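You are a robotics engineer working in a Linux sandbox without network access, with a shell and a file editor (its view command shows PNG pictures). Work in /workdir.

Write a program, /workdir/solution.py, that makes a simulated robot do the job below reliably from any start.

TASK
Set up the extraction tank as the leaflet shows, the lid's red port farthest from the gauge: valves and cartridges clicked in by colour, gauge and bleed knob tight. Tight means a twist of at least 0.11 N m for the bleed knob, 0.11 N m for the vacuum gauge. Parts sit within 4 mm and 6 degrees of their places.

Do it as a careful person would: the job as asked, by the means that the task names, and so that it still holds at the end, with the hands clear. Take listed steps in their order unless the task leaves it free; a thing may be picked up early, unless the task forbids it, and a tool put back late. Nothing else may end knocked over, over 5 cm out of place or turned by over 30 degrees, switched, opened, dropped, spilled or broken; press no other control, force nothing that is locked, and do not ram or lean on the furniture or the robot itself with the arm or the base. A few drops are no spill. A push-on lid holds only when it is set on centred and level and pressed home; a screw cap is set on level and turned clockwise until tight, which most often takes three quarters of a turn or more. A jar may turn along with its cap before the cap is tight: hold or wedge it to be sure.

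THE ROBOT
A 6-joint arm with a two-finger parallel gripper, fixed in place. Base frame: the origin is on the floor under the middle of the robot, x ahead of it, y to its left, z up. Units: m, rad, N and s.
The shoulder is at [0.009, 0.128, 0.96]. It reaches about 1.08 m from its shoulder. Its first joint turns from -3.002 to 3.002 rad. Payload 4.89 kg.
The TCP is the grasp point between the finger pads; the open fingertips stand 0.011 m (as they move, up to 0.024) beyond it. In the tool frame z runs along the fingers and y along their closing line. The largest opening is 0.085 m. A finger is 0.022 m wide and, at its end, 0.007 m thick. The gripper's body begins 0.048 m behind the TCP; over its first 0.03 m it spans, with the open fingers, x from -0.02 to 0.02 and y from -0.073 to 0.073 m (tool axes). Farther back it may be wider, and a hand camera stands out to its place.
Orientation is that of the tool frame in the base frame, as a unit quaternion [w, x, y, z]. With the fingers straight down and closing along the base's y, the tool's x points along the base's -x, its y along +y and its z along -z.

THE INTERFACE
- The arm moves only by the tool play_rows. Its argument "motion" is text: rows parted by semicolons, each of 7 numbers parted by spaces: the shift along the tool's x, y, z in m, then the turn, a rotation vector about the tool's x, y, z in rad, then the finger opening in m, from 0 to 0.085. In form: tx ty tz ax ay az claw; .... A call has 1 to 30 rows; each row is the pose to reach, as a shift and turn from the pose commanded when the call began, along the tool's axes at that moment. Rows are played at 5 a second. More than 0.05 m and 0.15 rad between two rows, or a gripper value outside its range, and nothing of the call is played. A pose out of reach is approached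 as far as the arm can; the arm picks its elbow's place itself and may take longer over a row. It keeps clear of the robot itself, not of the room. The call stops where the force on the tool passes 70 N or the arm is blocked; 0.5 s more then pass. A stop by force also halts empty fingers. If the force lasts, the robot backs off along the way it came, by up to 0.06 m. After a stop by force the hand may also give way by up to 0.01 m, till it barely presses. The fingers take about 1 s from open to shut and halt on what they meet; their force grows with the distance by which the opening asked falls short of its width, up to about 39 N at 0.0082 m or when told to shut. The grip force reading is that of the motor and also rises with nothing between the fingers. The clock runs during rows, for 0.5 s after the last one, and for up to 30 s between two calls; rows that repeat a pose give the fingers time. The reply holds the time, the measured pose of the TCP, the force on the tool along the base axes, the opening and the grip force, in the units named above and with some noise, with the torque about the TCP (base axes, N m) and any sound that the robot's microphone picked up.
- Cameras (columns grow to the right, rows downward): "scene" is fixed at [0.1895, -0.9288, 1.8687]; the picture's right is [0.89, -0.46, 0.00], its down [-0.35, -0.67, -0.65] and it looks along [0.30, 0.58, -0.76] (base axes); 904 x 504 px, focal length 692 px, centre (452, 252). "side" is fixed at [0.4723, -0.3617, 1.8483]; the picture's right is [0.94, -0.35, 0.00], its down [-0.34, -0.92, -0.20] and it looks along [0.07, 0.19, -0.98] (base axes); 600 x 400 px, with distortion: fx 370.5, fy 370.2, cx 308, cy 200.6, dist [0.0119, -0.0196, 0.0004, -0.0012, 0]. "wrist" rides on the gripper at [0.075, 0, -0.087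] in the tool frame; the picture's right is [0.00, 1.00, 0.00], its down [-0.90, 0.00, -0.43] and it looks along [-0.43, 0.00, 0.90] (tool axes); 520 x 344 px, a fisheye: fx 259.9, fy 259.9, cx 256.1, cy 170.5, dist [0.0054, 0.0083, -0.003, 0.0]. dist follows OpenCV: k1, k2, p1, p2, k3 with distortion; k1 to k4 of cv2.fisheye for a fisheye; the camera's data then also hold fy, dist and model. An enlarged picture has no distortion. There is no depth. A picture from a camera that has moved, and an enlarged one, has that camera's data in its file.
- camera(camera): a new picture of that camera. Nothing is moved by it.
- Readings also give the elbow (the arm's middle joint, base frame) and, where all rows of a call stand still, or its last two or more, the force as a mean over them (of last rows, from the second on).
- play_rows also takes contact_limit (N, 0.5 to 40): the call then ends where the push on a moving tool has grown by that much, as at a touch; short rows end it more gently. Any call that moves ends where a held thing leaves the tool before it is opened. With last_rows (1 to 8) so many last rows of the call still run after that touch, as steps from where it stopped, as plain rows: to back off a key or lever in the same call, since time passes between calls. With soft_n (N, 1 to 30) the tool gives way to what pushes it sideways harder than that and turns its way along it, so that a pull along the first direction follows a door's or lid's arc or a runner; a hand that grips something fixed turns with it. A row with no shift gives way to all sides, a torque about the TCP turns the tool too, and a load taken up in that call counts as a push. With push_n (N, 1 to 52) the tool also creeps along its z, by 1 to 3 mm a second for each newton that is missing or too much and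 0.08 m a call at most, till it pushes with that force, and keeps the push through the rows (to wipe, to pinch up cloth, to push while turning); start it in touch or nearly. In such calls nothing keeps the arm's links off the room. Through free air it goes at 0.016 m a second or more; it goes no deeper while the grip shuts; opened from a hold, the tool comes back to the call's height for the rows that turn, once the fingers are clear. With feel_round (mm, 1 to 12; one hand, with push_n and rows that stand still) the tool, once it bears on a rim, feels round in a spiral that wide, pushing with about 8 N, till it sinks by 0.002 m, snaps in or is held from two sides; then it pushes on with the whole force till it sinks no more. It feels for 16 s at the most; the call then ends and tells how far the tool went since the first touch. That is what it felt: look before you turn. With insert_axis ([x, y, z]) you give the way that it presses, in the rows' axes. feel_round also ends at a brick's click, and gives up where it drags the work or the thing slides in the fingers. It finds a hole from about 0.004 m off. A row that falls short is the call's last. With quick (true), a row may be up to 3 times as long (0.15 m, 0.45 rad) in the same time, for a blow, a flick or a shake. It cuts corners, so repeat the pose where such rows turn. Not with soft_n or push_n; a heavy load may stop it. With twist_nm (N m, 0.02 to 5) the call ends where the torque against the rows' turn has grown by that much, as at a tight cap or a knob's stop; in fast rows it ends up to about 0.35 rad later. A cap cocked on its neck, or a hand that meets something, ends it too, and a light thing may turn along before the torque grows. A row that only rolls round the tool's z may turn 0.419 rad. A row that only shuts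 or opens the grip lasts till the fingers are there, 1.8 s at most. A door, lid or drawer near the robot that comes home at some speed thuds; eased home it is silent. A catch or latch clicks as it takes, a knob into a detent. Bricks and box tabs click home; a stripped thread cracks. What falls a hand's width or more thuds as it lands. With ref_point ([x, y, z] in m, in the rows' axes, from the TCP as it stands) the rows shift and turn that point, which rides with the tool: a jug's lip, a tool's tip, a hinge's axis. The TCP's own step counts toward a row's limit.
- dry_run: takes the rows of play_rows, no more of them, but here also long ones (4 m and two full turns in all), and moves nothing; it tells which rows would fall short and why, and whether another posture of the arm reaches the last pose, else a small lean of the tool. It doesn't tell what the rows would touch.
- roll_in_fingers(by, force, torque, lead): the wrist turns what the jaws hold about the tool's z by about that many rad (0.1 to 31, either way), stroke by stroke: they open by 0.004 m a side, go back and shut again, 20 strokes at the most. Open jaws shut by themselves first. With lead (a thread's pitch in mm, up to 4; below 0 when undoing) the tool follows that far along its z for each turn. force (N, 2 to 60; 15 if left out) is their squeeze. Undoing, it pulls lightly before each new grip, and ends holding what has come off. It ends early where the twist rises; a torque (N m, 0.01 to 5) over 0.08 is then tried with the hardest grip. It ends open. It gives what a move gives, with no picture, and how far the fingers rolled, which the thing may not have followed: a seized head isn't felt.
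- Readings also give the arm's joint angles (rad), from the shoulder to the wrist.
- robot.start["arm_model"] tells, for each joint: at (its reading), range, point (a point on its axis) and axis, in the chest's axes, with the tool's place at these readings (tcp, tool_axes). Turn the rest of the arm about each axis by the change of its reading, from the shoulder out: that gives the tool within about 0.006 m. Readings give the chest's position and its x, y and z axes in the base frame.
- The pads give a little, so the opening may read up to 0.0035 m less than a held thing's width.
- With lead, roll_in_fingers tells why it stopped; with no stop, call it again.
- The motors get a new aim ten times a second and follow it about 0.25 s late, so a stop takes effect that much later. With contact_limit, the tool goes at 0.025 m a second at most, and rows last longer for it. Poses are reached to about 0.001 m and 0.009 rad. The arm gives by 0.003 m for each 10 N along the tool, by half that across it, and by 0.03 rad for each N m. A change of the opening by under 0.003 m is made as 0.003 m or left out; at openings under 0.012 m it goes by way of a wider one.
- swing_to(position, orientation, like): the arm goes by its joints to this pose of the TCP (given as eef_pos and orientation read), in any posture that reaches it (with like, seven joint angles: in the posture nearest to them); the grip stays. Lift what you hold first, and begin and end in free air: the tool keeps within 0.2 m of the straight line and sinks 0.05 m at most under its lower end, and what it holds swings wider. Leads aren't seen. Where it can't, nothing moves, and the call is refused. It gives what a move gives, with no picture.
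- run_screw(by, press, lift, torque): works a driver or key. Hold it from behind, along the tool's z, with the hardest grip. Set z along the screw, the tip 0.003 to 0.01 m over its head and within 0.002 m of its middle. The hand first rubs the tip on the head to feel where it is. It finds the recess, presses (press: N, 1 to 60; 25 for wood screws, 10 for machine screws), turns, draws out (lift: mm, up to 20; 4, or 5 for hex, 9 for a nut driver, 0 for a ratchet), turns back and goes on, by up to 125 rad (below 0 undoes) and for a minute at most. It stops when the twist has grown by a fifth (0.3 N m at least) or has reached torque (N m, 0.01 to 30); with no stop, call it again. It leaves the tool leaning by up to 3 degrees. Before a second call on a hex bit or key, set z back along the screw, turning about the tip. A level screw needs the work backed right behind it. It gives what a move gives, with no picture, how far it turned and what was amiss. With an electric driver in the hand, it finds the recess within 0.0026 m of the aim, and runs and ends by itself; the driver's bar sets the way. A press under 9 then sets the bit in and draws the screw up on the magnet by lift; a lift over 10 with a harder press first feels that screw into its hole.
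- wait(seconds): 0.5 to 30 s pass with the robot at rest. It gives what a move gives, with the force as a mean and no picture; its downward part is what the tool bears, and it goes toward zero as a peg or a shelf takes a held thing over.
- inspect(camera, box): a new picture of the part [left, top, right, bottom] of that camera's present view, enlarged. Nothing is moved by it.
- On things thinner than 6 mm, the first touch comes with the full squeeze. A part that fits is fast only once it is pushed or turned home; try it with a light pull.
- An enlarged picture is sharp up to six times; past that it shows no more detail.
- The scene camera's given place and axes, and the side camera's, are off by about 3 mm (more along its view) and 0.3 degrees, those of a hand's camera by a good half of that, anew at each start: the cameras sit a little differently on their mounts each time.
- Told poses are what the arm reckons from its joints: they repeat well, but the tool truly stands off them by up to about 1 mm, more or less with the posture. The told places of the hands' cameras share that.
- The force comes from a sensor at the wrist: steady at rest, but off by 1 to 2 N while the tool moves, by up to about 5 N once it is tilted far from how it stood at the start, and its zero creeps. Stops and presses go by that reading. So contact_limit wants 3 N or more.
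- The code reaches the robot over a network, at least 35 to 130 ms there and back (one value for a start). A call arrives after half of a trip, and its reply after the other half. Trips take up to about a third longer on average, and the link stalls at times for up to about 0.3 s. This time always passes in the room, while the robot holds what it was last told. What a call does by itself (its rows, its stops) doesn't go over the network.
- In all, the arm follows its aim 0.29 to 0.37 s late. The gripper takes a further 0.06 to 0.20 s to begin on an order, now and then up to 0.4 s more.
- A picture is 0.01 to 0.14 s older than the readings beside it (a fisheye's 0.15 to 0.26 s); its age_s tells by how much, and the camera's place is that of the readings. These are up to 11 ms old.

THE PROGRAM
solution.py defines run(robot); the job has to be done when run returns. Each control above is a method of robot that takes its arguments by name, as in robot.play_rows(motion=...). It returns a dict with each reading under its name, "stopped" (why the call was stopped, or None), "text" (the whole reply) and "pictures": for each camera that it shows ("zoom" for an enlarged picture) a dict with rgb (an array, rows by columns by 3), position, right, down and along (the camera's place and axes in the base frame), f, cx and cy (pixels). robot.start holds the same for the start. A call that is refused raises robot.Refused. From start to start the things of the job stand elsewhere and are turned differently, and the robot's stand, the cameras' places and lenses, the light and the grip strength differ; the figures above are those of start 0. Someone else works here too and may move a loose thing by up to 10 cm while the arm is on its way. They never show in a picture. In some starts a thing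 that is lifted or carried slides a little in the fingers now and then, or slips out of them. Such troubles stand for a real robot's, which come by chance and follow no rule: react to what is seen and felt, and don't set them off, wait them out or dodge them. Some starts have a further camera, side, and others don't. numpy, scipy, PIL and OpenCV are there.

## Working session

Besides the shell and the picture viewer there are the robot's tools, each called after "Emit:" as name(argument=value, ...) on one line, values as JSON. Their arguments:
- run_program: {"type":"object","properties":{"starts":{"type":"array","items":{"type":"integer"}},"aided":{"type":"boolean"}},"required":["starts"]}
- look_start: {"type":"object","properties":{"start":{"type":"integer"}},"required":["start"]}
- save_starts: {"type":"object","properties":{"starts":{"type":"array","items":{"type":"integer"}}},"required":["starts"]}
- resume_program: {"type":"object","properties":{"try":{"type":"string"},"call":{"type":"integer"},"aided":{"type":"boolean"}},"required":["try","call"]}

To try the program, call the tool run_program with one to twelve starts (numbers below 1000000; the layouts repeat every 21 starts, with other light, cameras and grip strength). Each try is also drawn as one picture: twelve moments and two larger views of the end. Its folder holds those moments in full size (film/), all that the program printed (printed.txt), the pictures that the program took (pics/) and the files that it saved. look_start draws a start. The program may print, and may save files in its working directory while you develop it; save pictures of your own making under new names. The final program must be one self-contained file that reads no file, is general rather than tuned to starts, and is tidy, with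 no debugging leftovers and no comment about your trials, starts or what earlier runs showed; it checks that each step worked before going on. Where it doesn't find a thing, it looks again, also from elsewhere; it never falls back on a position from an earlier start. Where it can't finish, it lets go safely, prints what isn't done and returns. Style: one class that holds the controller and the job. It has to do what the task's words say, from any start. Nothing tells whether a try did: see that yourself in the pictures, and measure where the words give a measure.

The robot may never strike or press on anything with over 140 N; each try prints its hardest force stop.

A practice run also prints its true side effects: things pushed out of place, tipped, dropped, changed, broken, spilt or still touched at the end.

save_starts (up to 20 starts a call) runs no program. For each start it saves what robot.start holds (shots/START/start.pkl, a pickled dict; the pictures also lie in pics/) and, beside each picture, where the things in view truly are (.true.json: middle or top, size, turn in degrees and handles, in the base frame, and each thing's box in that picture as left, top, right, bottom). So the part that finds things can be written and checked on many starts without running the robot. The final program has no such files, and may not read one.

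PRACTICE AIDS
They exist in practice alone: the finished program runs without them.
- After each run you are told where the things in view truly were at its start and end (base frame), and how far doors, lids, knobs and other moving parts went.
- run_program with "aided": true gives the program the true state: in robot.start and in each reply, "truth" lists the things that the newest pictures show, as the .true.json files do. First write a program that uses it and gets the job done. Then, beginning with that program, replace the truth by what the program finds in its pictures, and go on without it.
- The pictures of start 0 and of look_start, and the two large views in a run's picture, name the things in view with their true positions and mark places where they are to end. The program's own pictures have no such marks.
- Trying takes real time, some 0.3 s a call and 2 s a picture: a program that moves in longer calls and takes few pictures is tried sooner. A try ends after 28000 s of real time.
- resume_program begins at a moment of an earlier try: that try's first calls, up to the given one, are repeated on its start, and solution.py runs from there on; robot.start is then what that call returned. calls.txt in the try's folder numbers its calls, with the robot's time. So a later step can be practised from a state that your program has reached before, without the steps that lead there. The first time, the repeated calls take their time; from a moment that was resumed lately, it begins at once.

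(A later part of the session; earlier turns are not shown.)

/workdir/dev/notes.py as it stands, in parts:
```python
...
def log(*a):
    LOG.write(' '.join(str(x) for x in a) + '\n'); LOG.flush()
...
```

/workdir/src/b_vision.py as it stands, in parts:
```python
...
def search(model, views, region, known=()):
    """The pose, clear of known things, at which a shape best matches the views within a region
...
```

View /tmp/a.png

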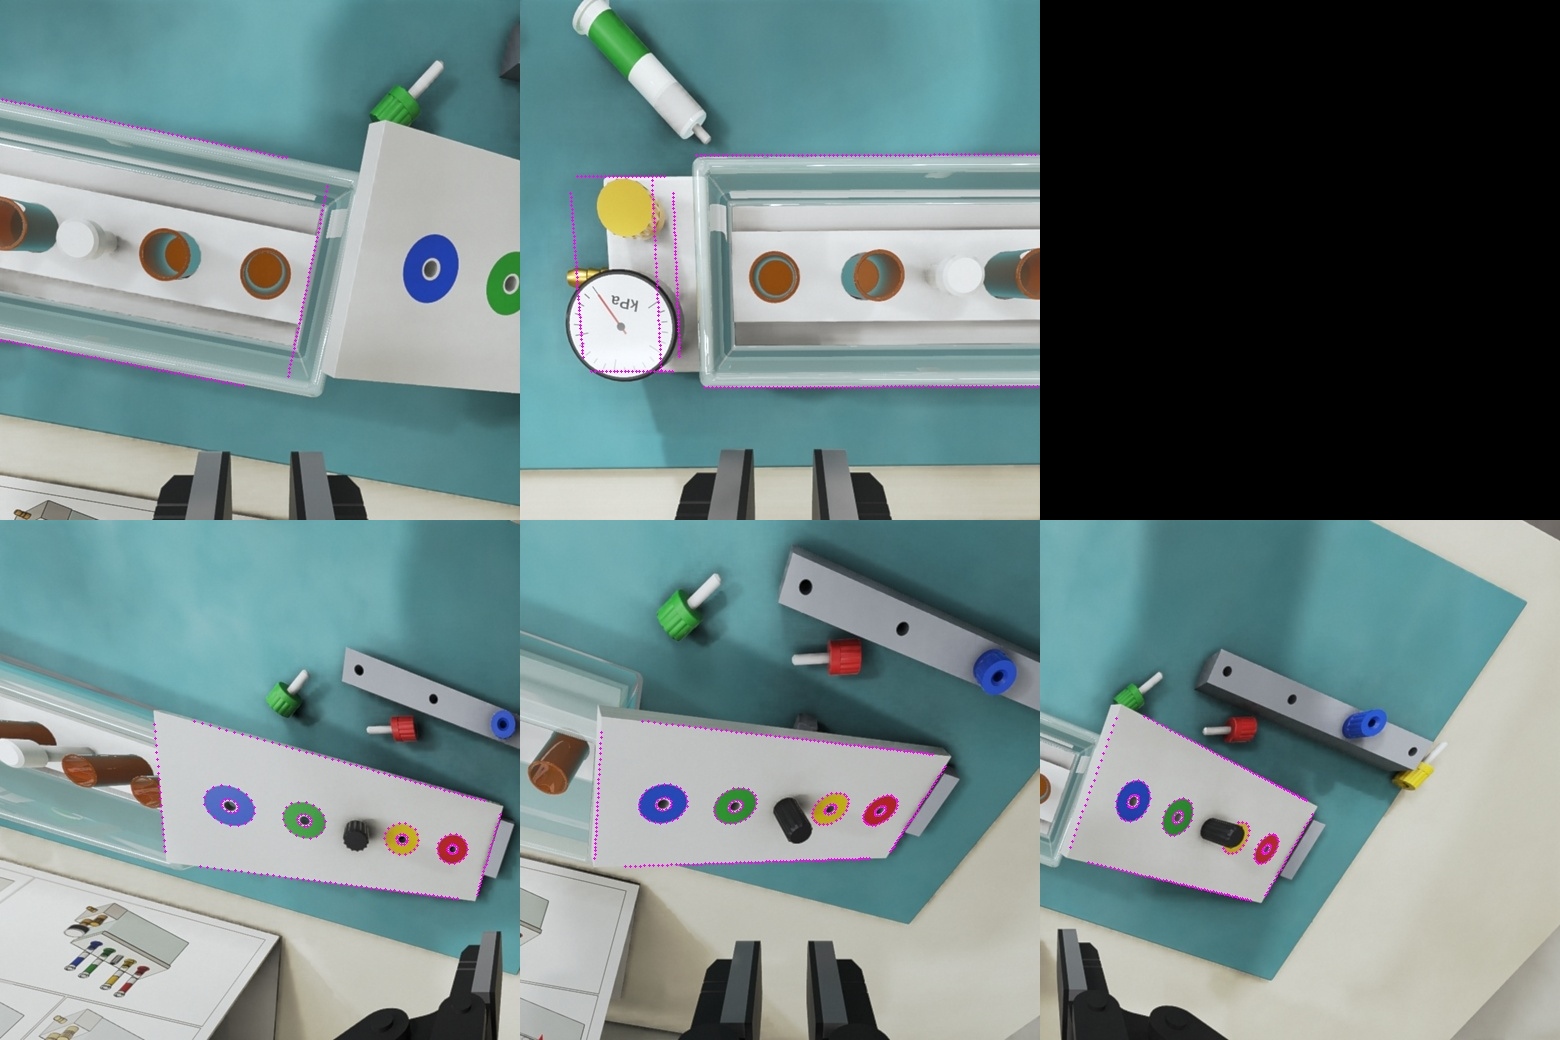

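```bash
cd /workdir && grep -h "in hand.*cartridge" runs/02[89]_*/log.txt | sed -E 's/.*in hand ([a-z]+) cartridge at \[[^]]*\] //' | cut -c1-110 | sort -k4 -n | awk 'NR<=14 || NR%8==0'; echo; for r in runs/02[89]_*; do awk -v r=$r '/before .* cartridge/{c=0} /heard/{c=1} /stuck .* cartridge/{if(!c) print r, $0}' $r/log.txt | cut -c1-120; done; python3 -c "
import cv2,numpy as np,glob
fs=sorted(glob.glob('runs/029_start22/n*_in_*cartridge.jpg'))
print(fs)
cv2.imwrite('/tmp/a.png',np.hstack([cv2.imread(f) for f in fs[:3]]))"; ls runs/029_start22/pics | wc -l; cat dev/pv.py
```

```text
tilt 0.3 q 0.13 moved [-0.4 -0.1 -0. ] [ 0.  -0.2  0. ] | err [ 0.3  0.3 -0.8] tilt 1 (80)
tilt 0.5 q 0.27 moved [-0.7 -0.1  0.6] [ 0.1  0.6 -0. ] | err [-0.  -0.4  0.4] tilt 2 (81)
tilt 0.5 q 0.30 moved [ 0.7  0.7 -1. ] [0.3 0.2 0. ] | err [-0.   0.2 -0.4] tilt 1 (68)
tilt 0.5 q 0.31 moved [-0.1 -0.2  0.1] [-0.2 -0.1 -0. ] | err [-0.4  0.3 -0.1] tilt 1 (67)
tilt 0.6 q 0.31 moved [0.6 0.6 0.8] [0.3 0.3 0. ] | err [0.5 0.4 0.1] tilt 1 (75)
tilt 0.1 q 0.33 moved [-0.9 -0.2 -0.2] [-0.2  0.1 -0. ] | err [-0.5 -0.6  0. ] tilt 0 (80)
tilt 0.3 q 0.33 moved [-0.1 -0.5 -0.3] [-0.   0.1 -0. ] | err [-0.6 -0.5  1.9] tilt 1 (104)
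tilt 0.4 q 0.33 moved [ 0.2 -0.2 -0.2] [ 0.  -0.5  0. ] | err [-0.4 -1.2  0.6] tilt 0 (85)
tilt 0.1 q 0.34 moved [ 0.6 -0.1 -0.8] [-0.1  0.  -0. ] | err [ 0.8  0.1 -0.5] tilt 1 (80)
tilt 0.4 q 0.34 moved [-0.1  0.5  0.2] [-0.1  0.2  0. ] | err [-1.1  0.5  0.6] tilt 1 (64)
tilt 0.6 q 0.34 moved [-0.5 -0.1  0.9] [ 0.1 -0.1  0. ] | err [0.5 0.3 0.1] tilt 1 (83)
tilt 0.2 q 0.35 moved [-2.2  0.1 -0.5] [-0.   0.1  0. ] | err [-0.3 -1.9  0.4] tilt 4 (71)
tilt 0.4 q 0.35 moved [ 1.2  0.6 -1.9] [ 0.1 -0.1 -0. ] | err [ 1.2  0.6 -1.2] tilt 0 (71)
tilt 0.7 q 0.35 moved [-0.  -0.1  0.4] [-0.1 -0.7  0. ] | err [0.3 0.  0.6] tilt 0 (67)
tilt 0.3 q 0.36 moved [ 0.  -0.2 -0.2] [ 0. -0.  0.] | err [-1.2 -0.2 -0.5] tilt 1 (74)
tilt 0.5 q 0.38 moved [0.1 0.2 0.6] [ 0.  -0.5 -0. ] | err [-0.9 -0.   0.5] tilt 0 (83)
tilt 0.9 q 0.42 moved [0.6 0.4 0.1] [ 0.1 -0.5 -0. ] | err [-0.1  0.9 -0.2] tilt 0 (87)
tilt 89.6 q 0.44 moved [-0. -0.  0.] [0. 0. 0.] | err [-1.   1.1  0.8] tilt 90 (68)
tilt 0.6 q 0.48 moved [ 0.5 -0.3  0.4] [-0.  -0.7  0. ] | err [-0.  -0.3  0.1] tilt 0 (78)
tilt 0.7 q 0.50 moved [0.5 0.4 0.1] [-0.  -0.5 -0. ] | err [ 0.3 -0.6  0.6] tilt 0 (72)
tilt 0.5 q 0.54 moved [0.8 0.2 0.2] [ 0.1 -0.4  0. ] | err [-0.4  0.9  0.4] tilt 1 (76)
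tilt 1.8 q 0.62 moved [-0.7  0.2  4.2] [-0.   1.8 -0. ] | err [ 1.9 -2.1  4.5] tilt 3 (79)
tilt 0.2 q 0.68 moved [-0.3 -0.   0. ] [ 0.   0.1 -0. ] | err [0.5 0.4 2.8] tilt 1 (75)
tilt 0.3 q 0.75 moved [ 2.6 -0.6  0.6] [-0.2  0.1  0. ] | err [-1.5 -1.4 -0.5] tilt 1 (84)
tilt 89.7 q 0.81 moved [-0.  0.  0.] [0. 0. 0.] | err [-0.1 -0.   1. ] tilt 90 (75)
tilt 89.9 q 0.90 moved [ 0. -0. -0.] [0. 0. 0.] | err [ 1.2 -0.6  0.6] tilt 90 (73)

runs/029_start22 [1632|921] stuck 0.2 green cartridge tcp [847.1 142.9 915.8] w 15.1 F [-3.2  2.4 22. ] T [-0.21, -0.09,
['runs/029_start22/n064_in_bluecartridge.jpg', 'runs/029_start22/n067_in_bluecartridge.jpg', 'runs/029_start22/n071_in_greencartridge.jpg', 'runs/029_start22/n077_in_redcartridge.jpg', 'runs/029_start22/n080_in_redcartridge.jpg', 'runs/029_start22/n084_in_yellowcartridge.jpg']
680
"""views from a run's pics/ folder; job from a checkpoint"""
exec(open('/workdir/dev/nv.py').read())
import json,time,os,resource
def log(*a): pass
TankSetup.note=lambda *a,**k: None
class R:
    def __init__(s,i): s.start=pickle.load(open(f'/workdir/shots/{i%21 if not os.path.exists(f"/workdir/shots/{i}") else i}/start.pkl','rb'))
def cpjob(run,call=None):
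    i=int(run.split('start')[1]); job=TankSetup(R(i))
    cps=sorted(glob.glob(f'/workdir/runs/{run}/cp*.state'))
    if call is not None: cps=[c for c in cps if int(c[-10:-6])<=call]
    if cps:
        state=pickle.load(open(cps[-1],'rb'))
        for n,d in state.pop('_things').items(): vars(job.things[n]).update(d)
        state.pop('_calls'); job.__dict__.update(state)
    return job
def pload(job,run,a,b,width=0.085,dist=0.36):
    vs=[]
    for f in sorted(glob.glob(f'/workdir/runs/{run}/pics/*_zoom.json'),key=lambda f:int(os.path.basename(f).split('_')[0])):
        if a<=int(os.path.basename(f).split('_')[0])<=b:
            p=json.load(open(f)); p['rgb']=cv2.imread(f[:-4]+'png')[...,::-1].copy()
            v=make_view(p,dist,job.gains); v.camera=v.told@job.correction; v.tool=v.told@inverse(job.mount)
            for corners in finger_boxes(width):
                fill_hull(v.clear,project(v,apply(v.tool,list(itertools.product(*corners.T)))),0)
            v.inner=cv2.erode(v.clear,np.ones((9,9),np.uint8),borderValue=0); v.unclaimed=v.clear.copy(); vs.append(v)
    return vs
def truth(i): return json.load(open(f'/workdir/shots/{i%21}/pics/000_scene.true.json'))['things']
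def tname(n):
    if n.startswith('vial ') and n!='vial holder': return 'collecting vial'
    return {'lid':'tank lid'}.get(n,n.replace(' valve',' flow valve'))
def rss(): return resource.getrusage(0).ru_maxrss//1024
def calibrate(job,run):
    vs=pload(job,run,2,55)[:12]; job.gains=balance(vs)
    for v in vs: develop(v,job.gains)
    return vs
```

View /tmp/a.png

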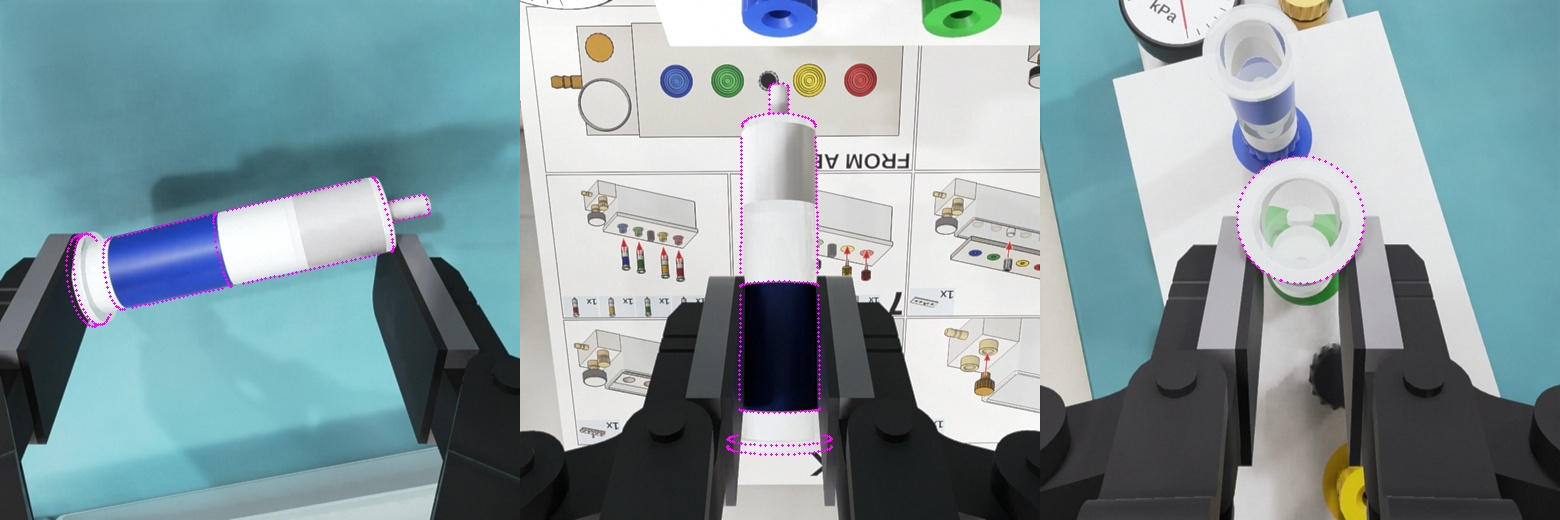

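```bash
cd /workdir && grep -H "TROUBLE.*left the tool\|TROUBLE.*not between" runs/02[5-9]_*/log.txt | cut -c1-170; echo; for s in 24 30 33 39; do echo == $s; grep -B3 "no longer where it was" runs/029_start$s/log.txt | grep -E "late|examine" | cut -c1-170; done; echo; grep -h " late " runs/02[89]_*/log.txt | sed -E 's/.* late (.*) at \[[^]]*\] tilt ([0-9.]+) q ([0-9.]+).*err (\[[^]]*\]).*/\3 \1 tilt \2 err \4/' | sort -n | head -24
```

```text
runs/026_start12/log.txt:[1340|730] TROUBLE the arm stopped in row 16: the held thing left the tool; the commanded pose is now the measured one  tcp [ 481.2 -490.2  811.1
runs/027_start12/log.txt:[1603|798] TROUBLE the yellow valve is not between the fingers  tcp [ 787.9 -247.7  791.6] w 0.0 F [-1.1 -0.3 -0.9] T [0.03, -0.02, 0.07] in row 
runs/028_start7/log.txt:[1541|828] TROUBLE the arm stopped in row 22: the held thing left the tool; the commanded pose is now the measured one  tcp [694.7 150.9 788.2] w 
runs/029_start40/log.txt:[917|459] TROUBLE the arm stopped in row 7: the held thing left the tool; the commanded pose is now the measured one  tcp [783.1 292.4 897.5] w 0

== 24
[1403|757] examine yellow cartridge at [ 617.1 -316.4  788.3] tilt 0.0 q 0.86 | err [ 0.1 -0.4  0.3] tilt 0 (59)
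[1421|760] late yellow cartridge at [ 617.1 -316.4  788.3] tilt 0.0 q 0.22 moved [ 0.  0. -0.] [0. 0. 0.] | err [ 0.1 -0.4  0.3] tilt 0 (60)
[1804|1015] examine yellow cartridge at [ 617.1 -316.3  788.6] tilt 0.0 q 0.86 | err [ 0.1 -0.3  0.6] tilt 0 (74)
[1820|1018] late yellow cartridge at [ 617.1 -316.3  788.6] tilt 0.0 q 0.21 moved [-0.  0. -0.] [0. 0. 0.] | err [ 0.1 -0.3  0.6] tilt 0 (75)
== 30
[1634|906] examine red cartridge at [ 666.  -162.3  788. ] tilt 0.0 q 0.76 | err [-1.  -0.3 -0. ] tilt 0 (72)
[1649|909] late red cartridge at [ 666.  -162.3  788. ] tilt 0.0 q 0.13 moved [ 0. -0.  0.] [0. 0. 0.] | err [-1.  -0.3 -0. ] tilt 0 (73)
== 33
[1053|558] examine blue valve at [ 758.9 -295.8  757.6] tilt 92.8 q 0.65 | err [-0.1  0.2  0.6] tilt 93 (47)
[1067|561] late blue valve at [ 759.4 -296.2  757.6] tilt 92.8 q 0.09 moved [ 0.5 -0.4  0. ] [-0.1 -0.1  0. ] | err [30.4 85.8  0.6] tilt 94 (48)
== 39
[403|172] examine vacuum gauge at [ 695.7 -128.6  770. ] tilt 0.0 q 0.77 | err [ 0.7 -0.6  1. ] tilt 0 (5)
[414|175] late vacuum gauge at [ 695.7 -128.6  770. ] tilt 0.0 q 0.01 moved [ 0. -0. -0.] [0. 0. 0.] | err [ 0.7 -0.6  1. ] tilt 0 (6)
[508|227] examine vacuum gauge at [ 772.9 -126.4  768.6] tilt 180.0 q 0.48 | err [77.9  1.6 -0.4] tilt 0 (8)
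[530|230] late vacuum gauge at [ 772.9 -126.4  768.6] tilt 180.0 q 0.24 moved [ 0. -0. -0.] [0. 0. 0.] | err [77.9  1.6 -0.4] tilt 0 (9)

0.00 bleed knob tilt 180.0 err [ 72.9 -18.5  -0.3]
0.00 yellow valve tilt 91.0 err [65.9 14.1  0.8]
0.01 vacuum gauge tilt 0.0 err [ 0.7 -0.6  1. ]
0.09 blue valve tilt 92.8 err [30.4 85.8  0.6]
0.13 red cartridge tilt 0.0 err [-1.  -0.3 -0. ]
0.21 yellow cartridge tilt 0.0 err [ 0.1 -0.3  0.6]
0.22 yellow cartridge tilt 0.0 err [ 0.1 -0.4  0.3]
0.24 vacuum gauge tilt 180.0 err [77.9  1.6 -0.4]
0.30 vacuum gauge tilt 180.0 err [77.8  1.5  0. ]
0.39 vial 2 tilt 0.0 err [-0.1 -0.1 -0.5]
0.39 vial 3 tilt 0.0 err [-0.5 -1.2  0.6]
0.39 vial 4 tilt 0.0 err [-0.5 -1.   0.4]
0.40 vial 1 tilt 0.0 err [-0.2  1.6 -0.7]
0.42 vial 4 tilt 0.0 err [ 0.2  0.5 -0.5]
0.42 vial 4 tilt 0.0 err [-0.1  0.5 -0.4]
0.43 vial 4 tilt 0.0 err [ 0.8 -0.5  0.2]
0.44 vial 2 tilt 0.0 err [-0.2 -0.3  0.8]
0.44 vial 2 tilt 0.0 err [-0.4 -1.1  0.4]
0.44 yellow cartridge tilt 0.0 err [ 0.6 -0.6  0.9]
0.45 vial 3 tilt 0.0 err [-0.3 -0.7  0.7]
0.46 red cartridge tilt 88.7 err [ 0.9 -0.8  0.1]
0.46 vial 1 tilt 91.1 err [ 0.8 -0.2  0.5]
0.46 vial 3 tilt 0.0 err [-0.8  1.3 -0.3]
0.46 vial 4 tilt 0.0 err [-0.  -0.1  0.8]
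```

```bash
cd /workdir && python3 -c "
import cv2,numpy as np,glob
g=lambda s,n: cv2.imread(glob.glob(f'runs/029_start{s}/n{n:03d}*.jpg')[0])
a=np.hstack([g(24,60),g(30,73),g(39,6)]); b=g(39,8)
cv2.imwrite('/tmp/a.png',np.vstack([a,b]))"; awk '/before vacuum gauge/{p=1} /before vial holder/{p=0} p' runs/029_start39/log.txt | cut -c1-175 | head -32
```

```text
== checkpoint 163 before vacuum gauge
[403|172] examine vacuum gauge at [ 695.7 -128.6  770. ] tilt 0.0 q 0.77 | err [ 0.7 -0.6  1. ] tilt 0 (5)
[403|172] plan angle=0 firm=4.1 foot=31.9 rise=0.0 merit=10.5 open=60.0 vacuum gauge tcp [ 693.  -238.2  889.6] w 28.5 F [-0.3 -0.   0.2] T [0.04, -0.1, -0.02]  
[414|175] late vacuum gauge at [ 695.7 -128.6  770. ] tilt 0.0 q 0.01 moved [ 0. -0. -0.] [0. 0. 0.] | err [ 0.7 -0.6  1. ] tilt 0 (6)
[414|175] TROUBLE the vacuum gauge is no longer where it was  tcp [ 696.2 -128.6  832.4] w 60.3 F [-0.3 -0.1  0.2] T [0.02, -0.04, 0.01]  
[423|182] follow tank at [743.4  77.5 807.2] tilt 0.0 q 0.98 moved [-0.   0.3 -0. ] [ 0.   0.  -0.1] (7)
== checkpoint 182 before vacuum gauge
[466|218] survey   tcp [ 694.   438.6 1009.6] w 60.3 F [-0.  -0.6 -0.3] T [0.06, -0.04, 0.0]  
[508|227] examine vacuum gauge at [ 772.9 -126.4  768.6] tilt 180.0 q 0.48 | err [77.9  1.6 -0.4] tilt 0 (8)
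[508|227] restage upright=False angle=2.0943951023931953 vacuum gauge tcp [ 774.1 -236.6  889.1] w 60.3 F [-0.8  0.3  0.4] T [-0.04, -0.11, -0.01]  
[530|230] late vacuum gauge at [ 772.9 -126.4  768.6] tilt 180.0 q 0.24 moved [ 0. -0. -0.] [0. 0. 0.] | err [77.9  1.6 -0.4] tilt 0 (9)
[530|230] TROUBLE the vacuum gauge is no longer where it was  tcp [ 778.1 -138.5  801.1] w 60.3 F [ 0.4 -0.5  1.1] T [-0.05, 0.03, 0.03]  
[541|237] follow tank at [743.3  77.2 807.2] tilt 0.0 q 0.97 moved [-0.1 -0.2 -0. ] [ 0. -0.  0.] (10)
== checkpoint 237 before vacuum gauge
[584|273] survey   tcp [ 738.9  526.4 1010.2] w 60.3 F [-0.4 -0.6 -0.5] T [0.09, -0.05, 0.0]  
[626|282] examine vacuum gauge at [ 772.8 -126.5  769. ] tilt 180.0 q 0.50 | err [77.8  1.5  0. ] tilt 0 (11)
[626|282] restage upright=False angle=2.0943951023931953 vacuum gauge tcp [ 774.6 -236.6  888.6] w 60.3 F [-0.5  0.   0.1] T [0.04, -0.06, -0.01]  
[652|285] late vacuum gauge at [ 772.8 -126.5  769. ] tilt 180.0 q 0.30 moved [ 0.  0. -0.] [0. 0. 0.] | err [77.8  1.5  0. ] tilt 0 (12)
[660|291] closed vacuum gauge tcp [ 776.  -139.5  771.1] w 42.0 F [ 1.  -0.5  1.2] T [-0.11, 0.06, 0.05]  
[669|295] in hand vacuum gauge at [623.1 133.7 786.8] tilt 89.7 q 0.77 moved [-0.7  0.4  0.5] [ 0.  -0.5  0. ] | err [ 0.1 -1.3  0.8] tilt 90 (13)
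[674|300] lowered 0.2 vacuum gauge tcp [622.1 137.1 783.2] w 41.7 F [-1.  -0.7 -0.4] T [0.04, -0.12, 0.14] in row 3: the force on the tool changed by as much a 
[691|312] examine vacuum gauge at [620.2 135.2 769.7] tilt 89.8 q 0.66 | err [ 1.2 -0.8  0.7] tilt 90 (14)
[691|312] restage upright=True angle=-1.0471975511965976 vacuum gauge tcp [662.9  32.7 890.2] w 52.5 F [-0.5  0.2  0.1] T [-0.02, -0.01, 0.01]  
[726|315] late vacuum gauge at [620.1 135.3 769.2] tilt 90.0 q 0.83 moved [ 0.4 -0.1 -0.1] [0.1 0.2 0. ] | err [ 1.1 -0.7  0.2] tilt 90 (15)
[734|321] closed vacuum gauge tcp [619.5 118.3 782.9] w 42.0 F [ 0.6 -0.4  0.8] T [0.0, 0.1, 0.04]  
[744|325] in hand vacuum gauge at [623.6 118.9 784.7] tilt 0.5 q 0.86 moved [-0.6 -0.5 -0.4] [0. 0. 0.] | err [ 0.6 -0.1 -0.3] tilt 1 (16)
[749|330] lowered -1.2 vacuum gauge tcp [610.8 126.5 786.4] w 42.0 F [-0.3 -1.4 -1.9] T [-0.07, -0.31, 0.24] in row 3: the force on the tool changed by as much a 
[768|342] examine vacuum gauge at [623.4 119.4 770.7] tilt 0.0 q 0.74 | err [ 1.4 -0.6  1.7] tilt 0 (17)
[768|342] plan angle=0 firm=4.1 foot=31.9 rise=0.0 merit=10.5 open=60.0 vacuum gauge tcp [661.   17.  888.1] w 52.5 F [-0.6 -0.3  0.1] T [0.02, -0.07, 0.01]  
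[779|345] late vacuum gauge at [623.4 119.4 770.7] tilt 0.0 q 0.71 moved [-0. -0.  0.] [0. 0. 0.] | err [ 1.4 -0.6  1.7] tilt 0 (18)
[787|351] closed vacuum gauge tcp [623.2 119.3 803.3] w 41.7 F [-0.8 -0.3  0.4] T [0.03, -0.1, 0.01]  
[794|355] in hand vacuum gauge at [762.1 -31.  833.1] tilt 0.9 q 0.86 moved [ 0.3  0.3 -1.6] [-0.1 -0.5  0. ] | err [ 1.1 -1.   0.1] tilt 1 (19)
```

View /tmp/a.png

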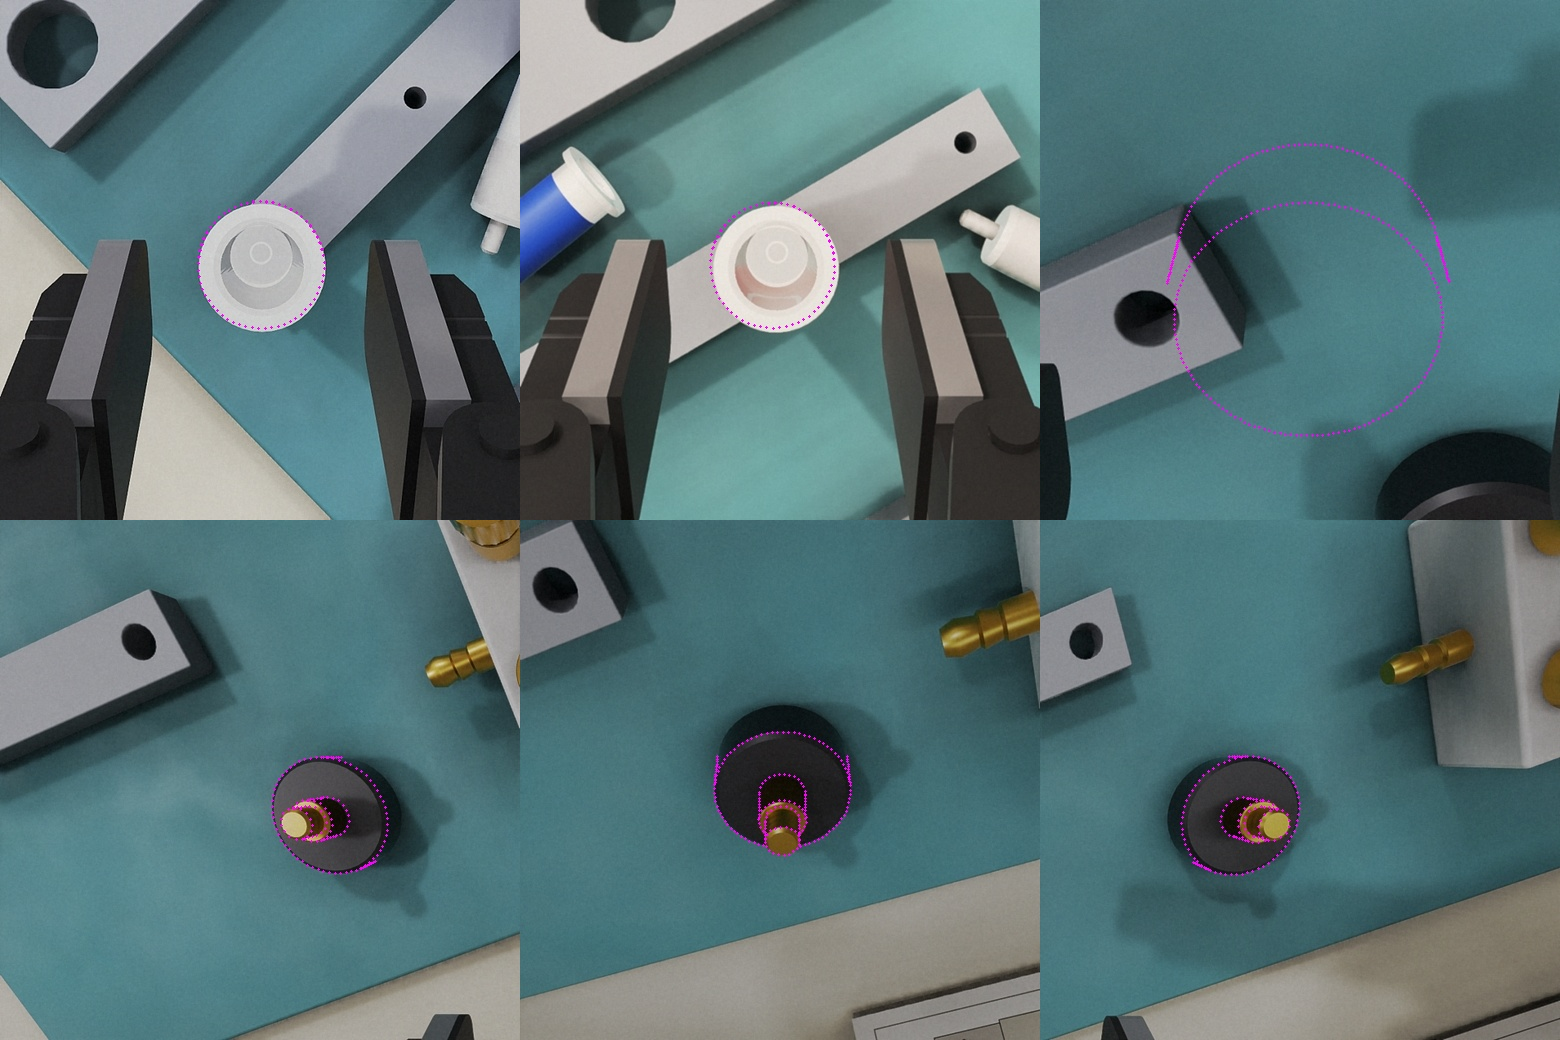

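```bash
cd /workdir && python3 - <<'EOF'
import re,glob,collections
rows=collections.defaultdict(list)
for f in sorted(glob.glob('runs/02[789]_*/log.txt')):
    cur=None
    for l in open(f):
        m=re.search(r'plan angle=(-?\d+).* (\w+) (cartridge|valve) tcp',l)
        if m: cur=dict(angle=int(m[1]),kind=m[3],felt=0,tilt=None); continue
        if 'restage' in l: cur=None
        if cur is None: continue
        m=re.search(r'late .* tilt ([\d.]+) q ([\d.]+)',l)
        if m: cur['stand']=float(m[1])<20; cur['lq']=float(m[2])
        m=re.search(r'in hand .* q ([\d.]+) .*err \[([^\]]*)\] tilt (\d+)',l)
        if m: cur['q']=float(m[1]); cur['tilt']=int(m[3])
        if 'went since' in l: cur['felt']=1
        if 'stuck' in l or 'TROUBLE' in l:
            cur['bad']='TROUBLE' in l
            rows[cur['kind'],cur['angle'],cur.get('stand')].append(cur); cur=None
import numpy as np
for k in sorted(rows,key=str):
    r=rows[k]; print(k,len(r),'felt',sum(c['felt'] for c in r),'bad',sum(c['bad'] for c in r),'late q %.2f'%np.mean([c.get('lq',0) for c in r]),'q %.2f'%np.mean([c['q'] for c in r if 'q' in c] or [0]),'tilts',collections.Counter(c['tilt'] for c in r).most_common())
EOF
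python3 -c "
import cv2,numpy as np,glob
g=lambda s,n: cv2.imread(glob.glob(f'runs/029_start{s}/n{n:03d}*.jpg')[0])
cv2.imwrite('/tmp/a.png',np.hstack([g(22,70),g(22,71)]))"
```

```text
('cartridge', -30, True) 8 felt 0 bad 3 late q 0.33 q 0.37 tilts [(0, 3), (None, 3), (1, 2)]
('cartridge', -38, False) 6 felt 2 bad 0 late q 0.83 q 0.35 tilts [(1, 3), (3, 1), (4, 1), (0, 1)]
('cartridge', -45, False) 14 felt 5 bad 0 late q 0.90 q 0.68 tilts [(1, 7), (0, 6), (3, 1)]
('cartridge', -53, False) 3 felt 0 bad 0 late q 0.89 q 0.65 tilts [(0, 1), (4, 1), (1, 1)]
('cartridge', 30, True) 13 felt 0 bad 0 late q 0.79 q 0.48 tilts [(0, 6), (1, 6), (2, 1)]
('cartridge', 38, False) 9 felt 0 bad 0 late q 0.87 q 0.52 tilts [(1, 5), (0, 2), (3, 1), (2, 1)]
('cartridge', 45, False) 27 felt 1 bad 0 late q 0.89 q 0.45 tilts [(1, 16), (0, 10), (2, 1)]
('cartridge', 53, False) 19 felt 0 bad 0 late q 0.91 q 0.39 tilts [(1, 13), (0, 6)]
('cartridge', 60, False) 8 felt 0 bad 0 late q 0.87 q 0.45 tilts [(0, 4), (1, 4)]
('valve', -45, False) 24 felt 4 bad 0 late q 0.88 q 0.78 tilts [(2, 11), (1, 10), (0, 2), (4, 1)]
('valve', -53, False) 17 felt 2 bad 2 late q 0.84 q 0.71 tilts [(1, 9), (0, 4), (None, 2), (2, 2)]
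('valve', -60, False) 12 felt 3 bad 0 late q 0.82 q 0.62 tilts [(1, 6), (0, 4), (3, 1), (2, 1)]
('valve', 0, True) 39 felt 1 bad 0 late q 0.86 q 0.70 tilts [(0, 29), (1, 9), (2, 1)]
('valve', 38, False) 4 felt 1 bad 0 late q 0.86 q 0.48 tilts [(1, 3), (3, 1)]
('valve', 45, False) 11 felt 0 bad 0 late q 0.90 q 0.44 tilts [(1, 6), (2, 3), (0, 1), (4, 1)]
('valve', 53, False) 1 felt 1 bad 0 late q 0.96 q 0.45 tilts [(1, 1)]
```

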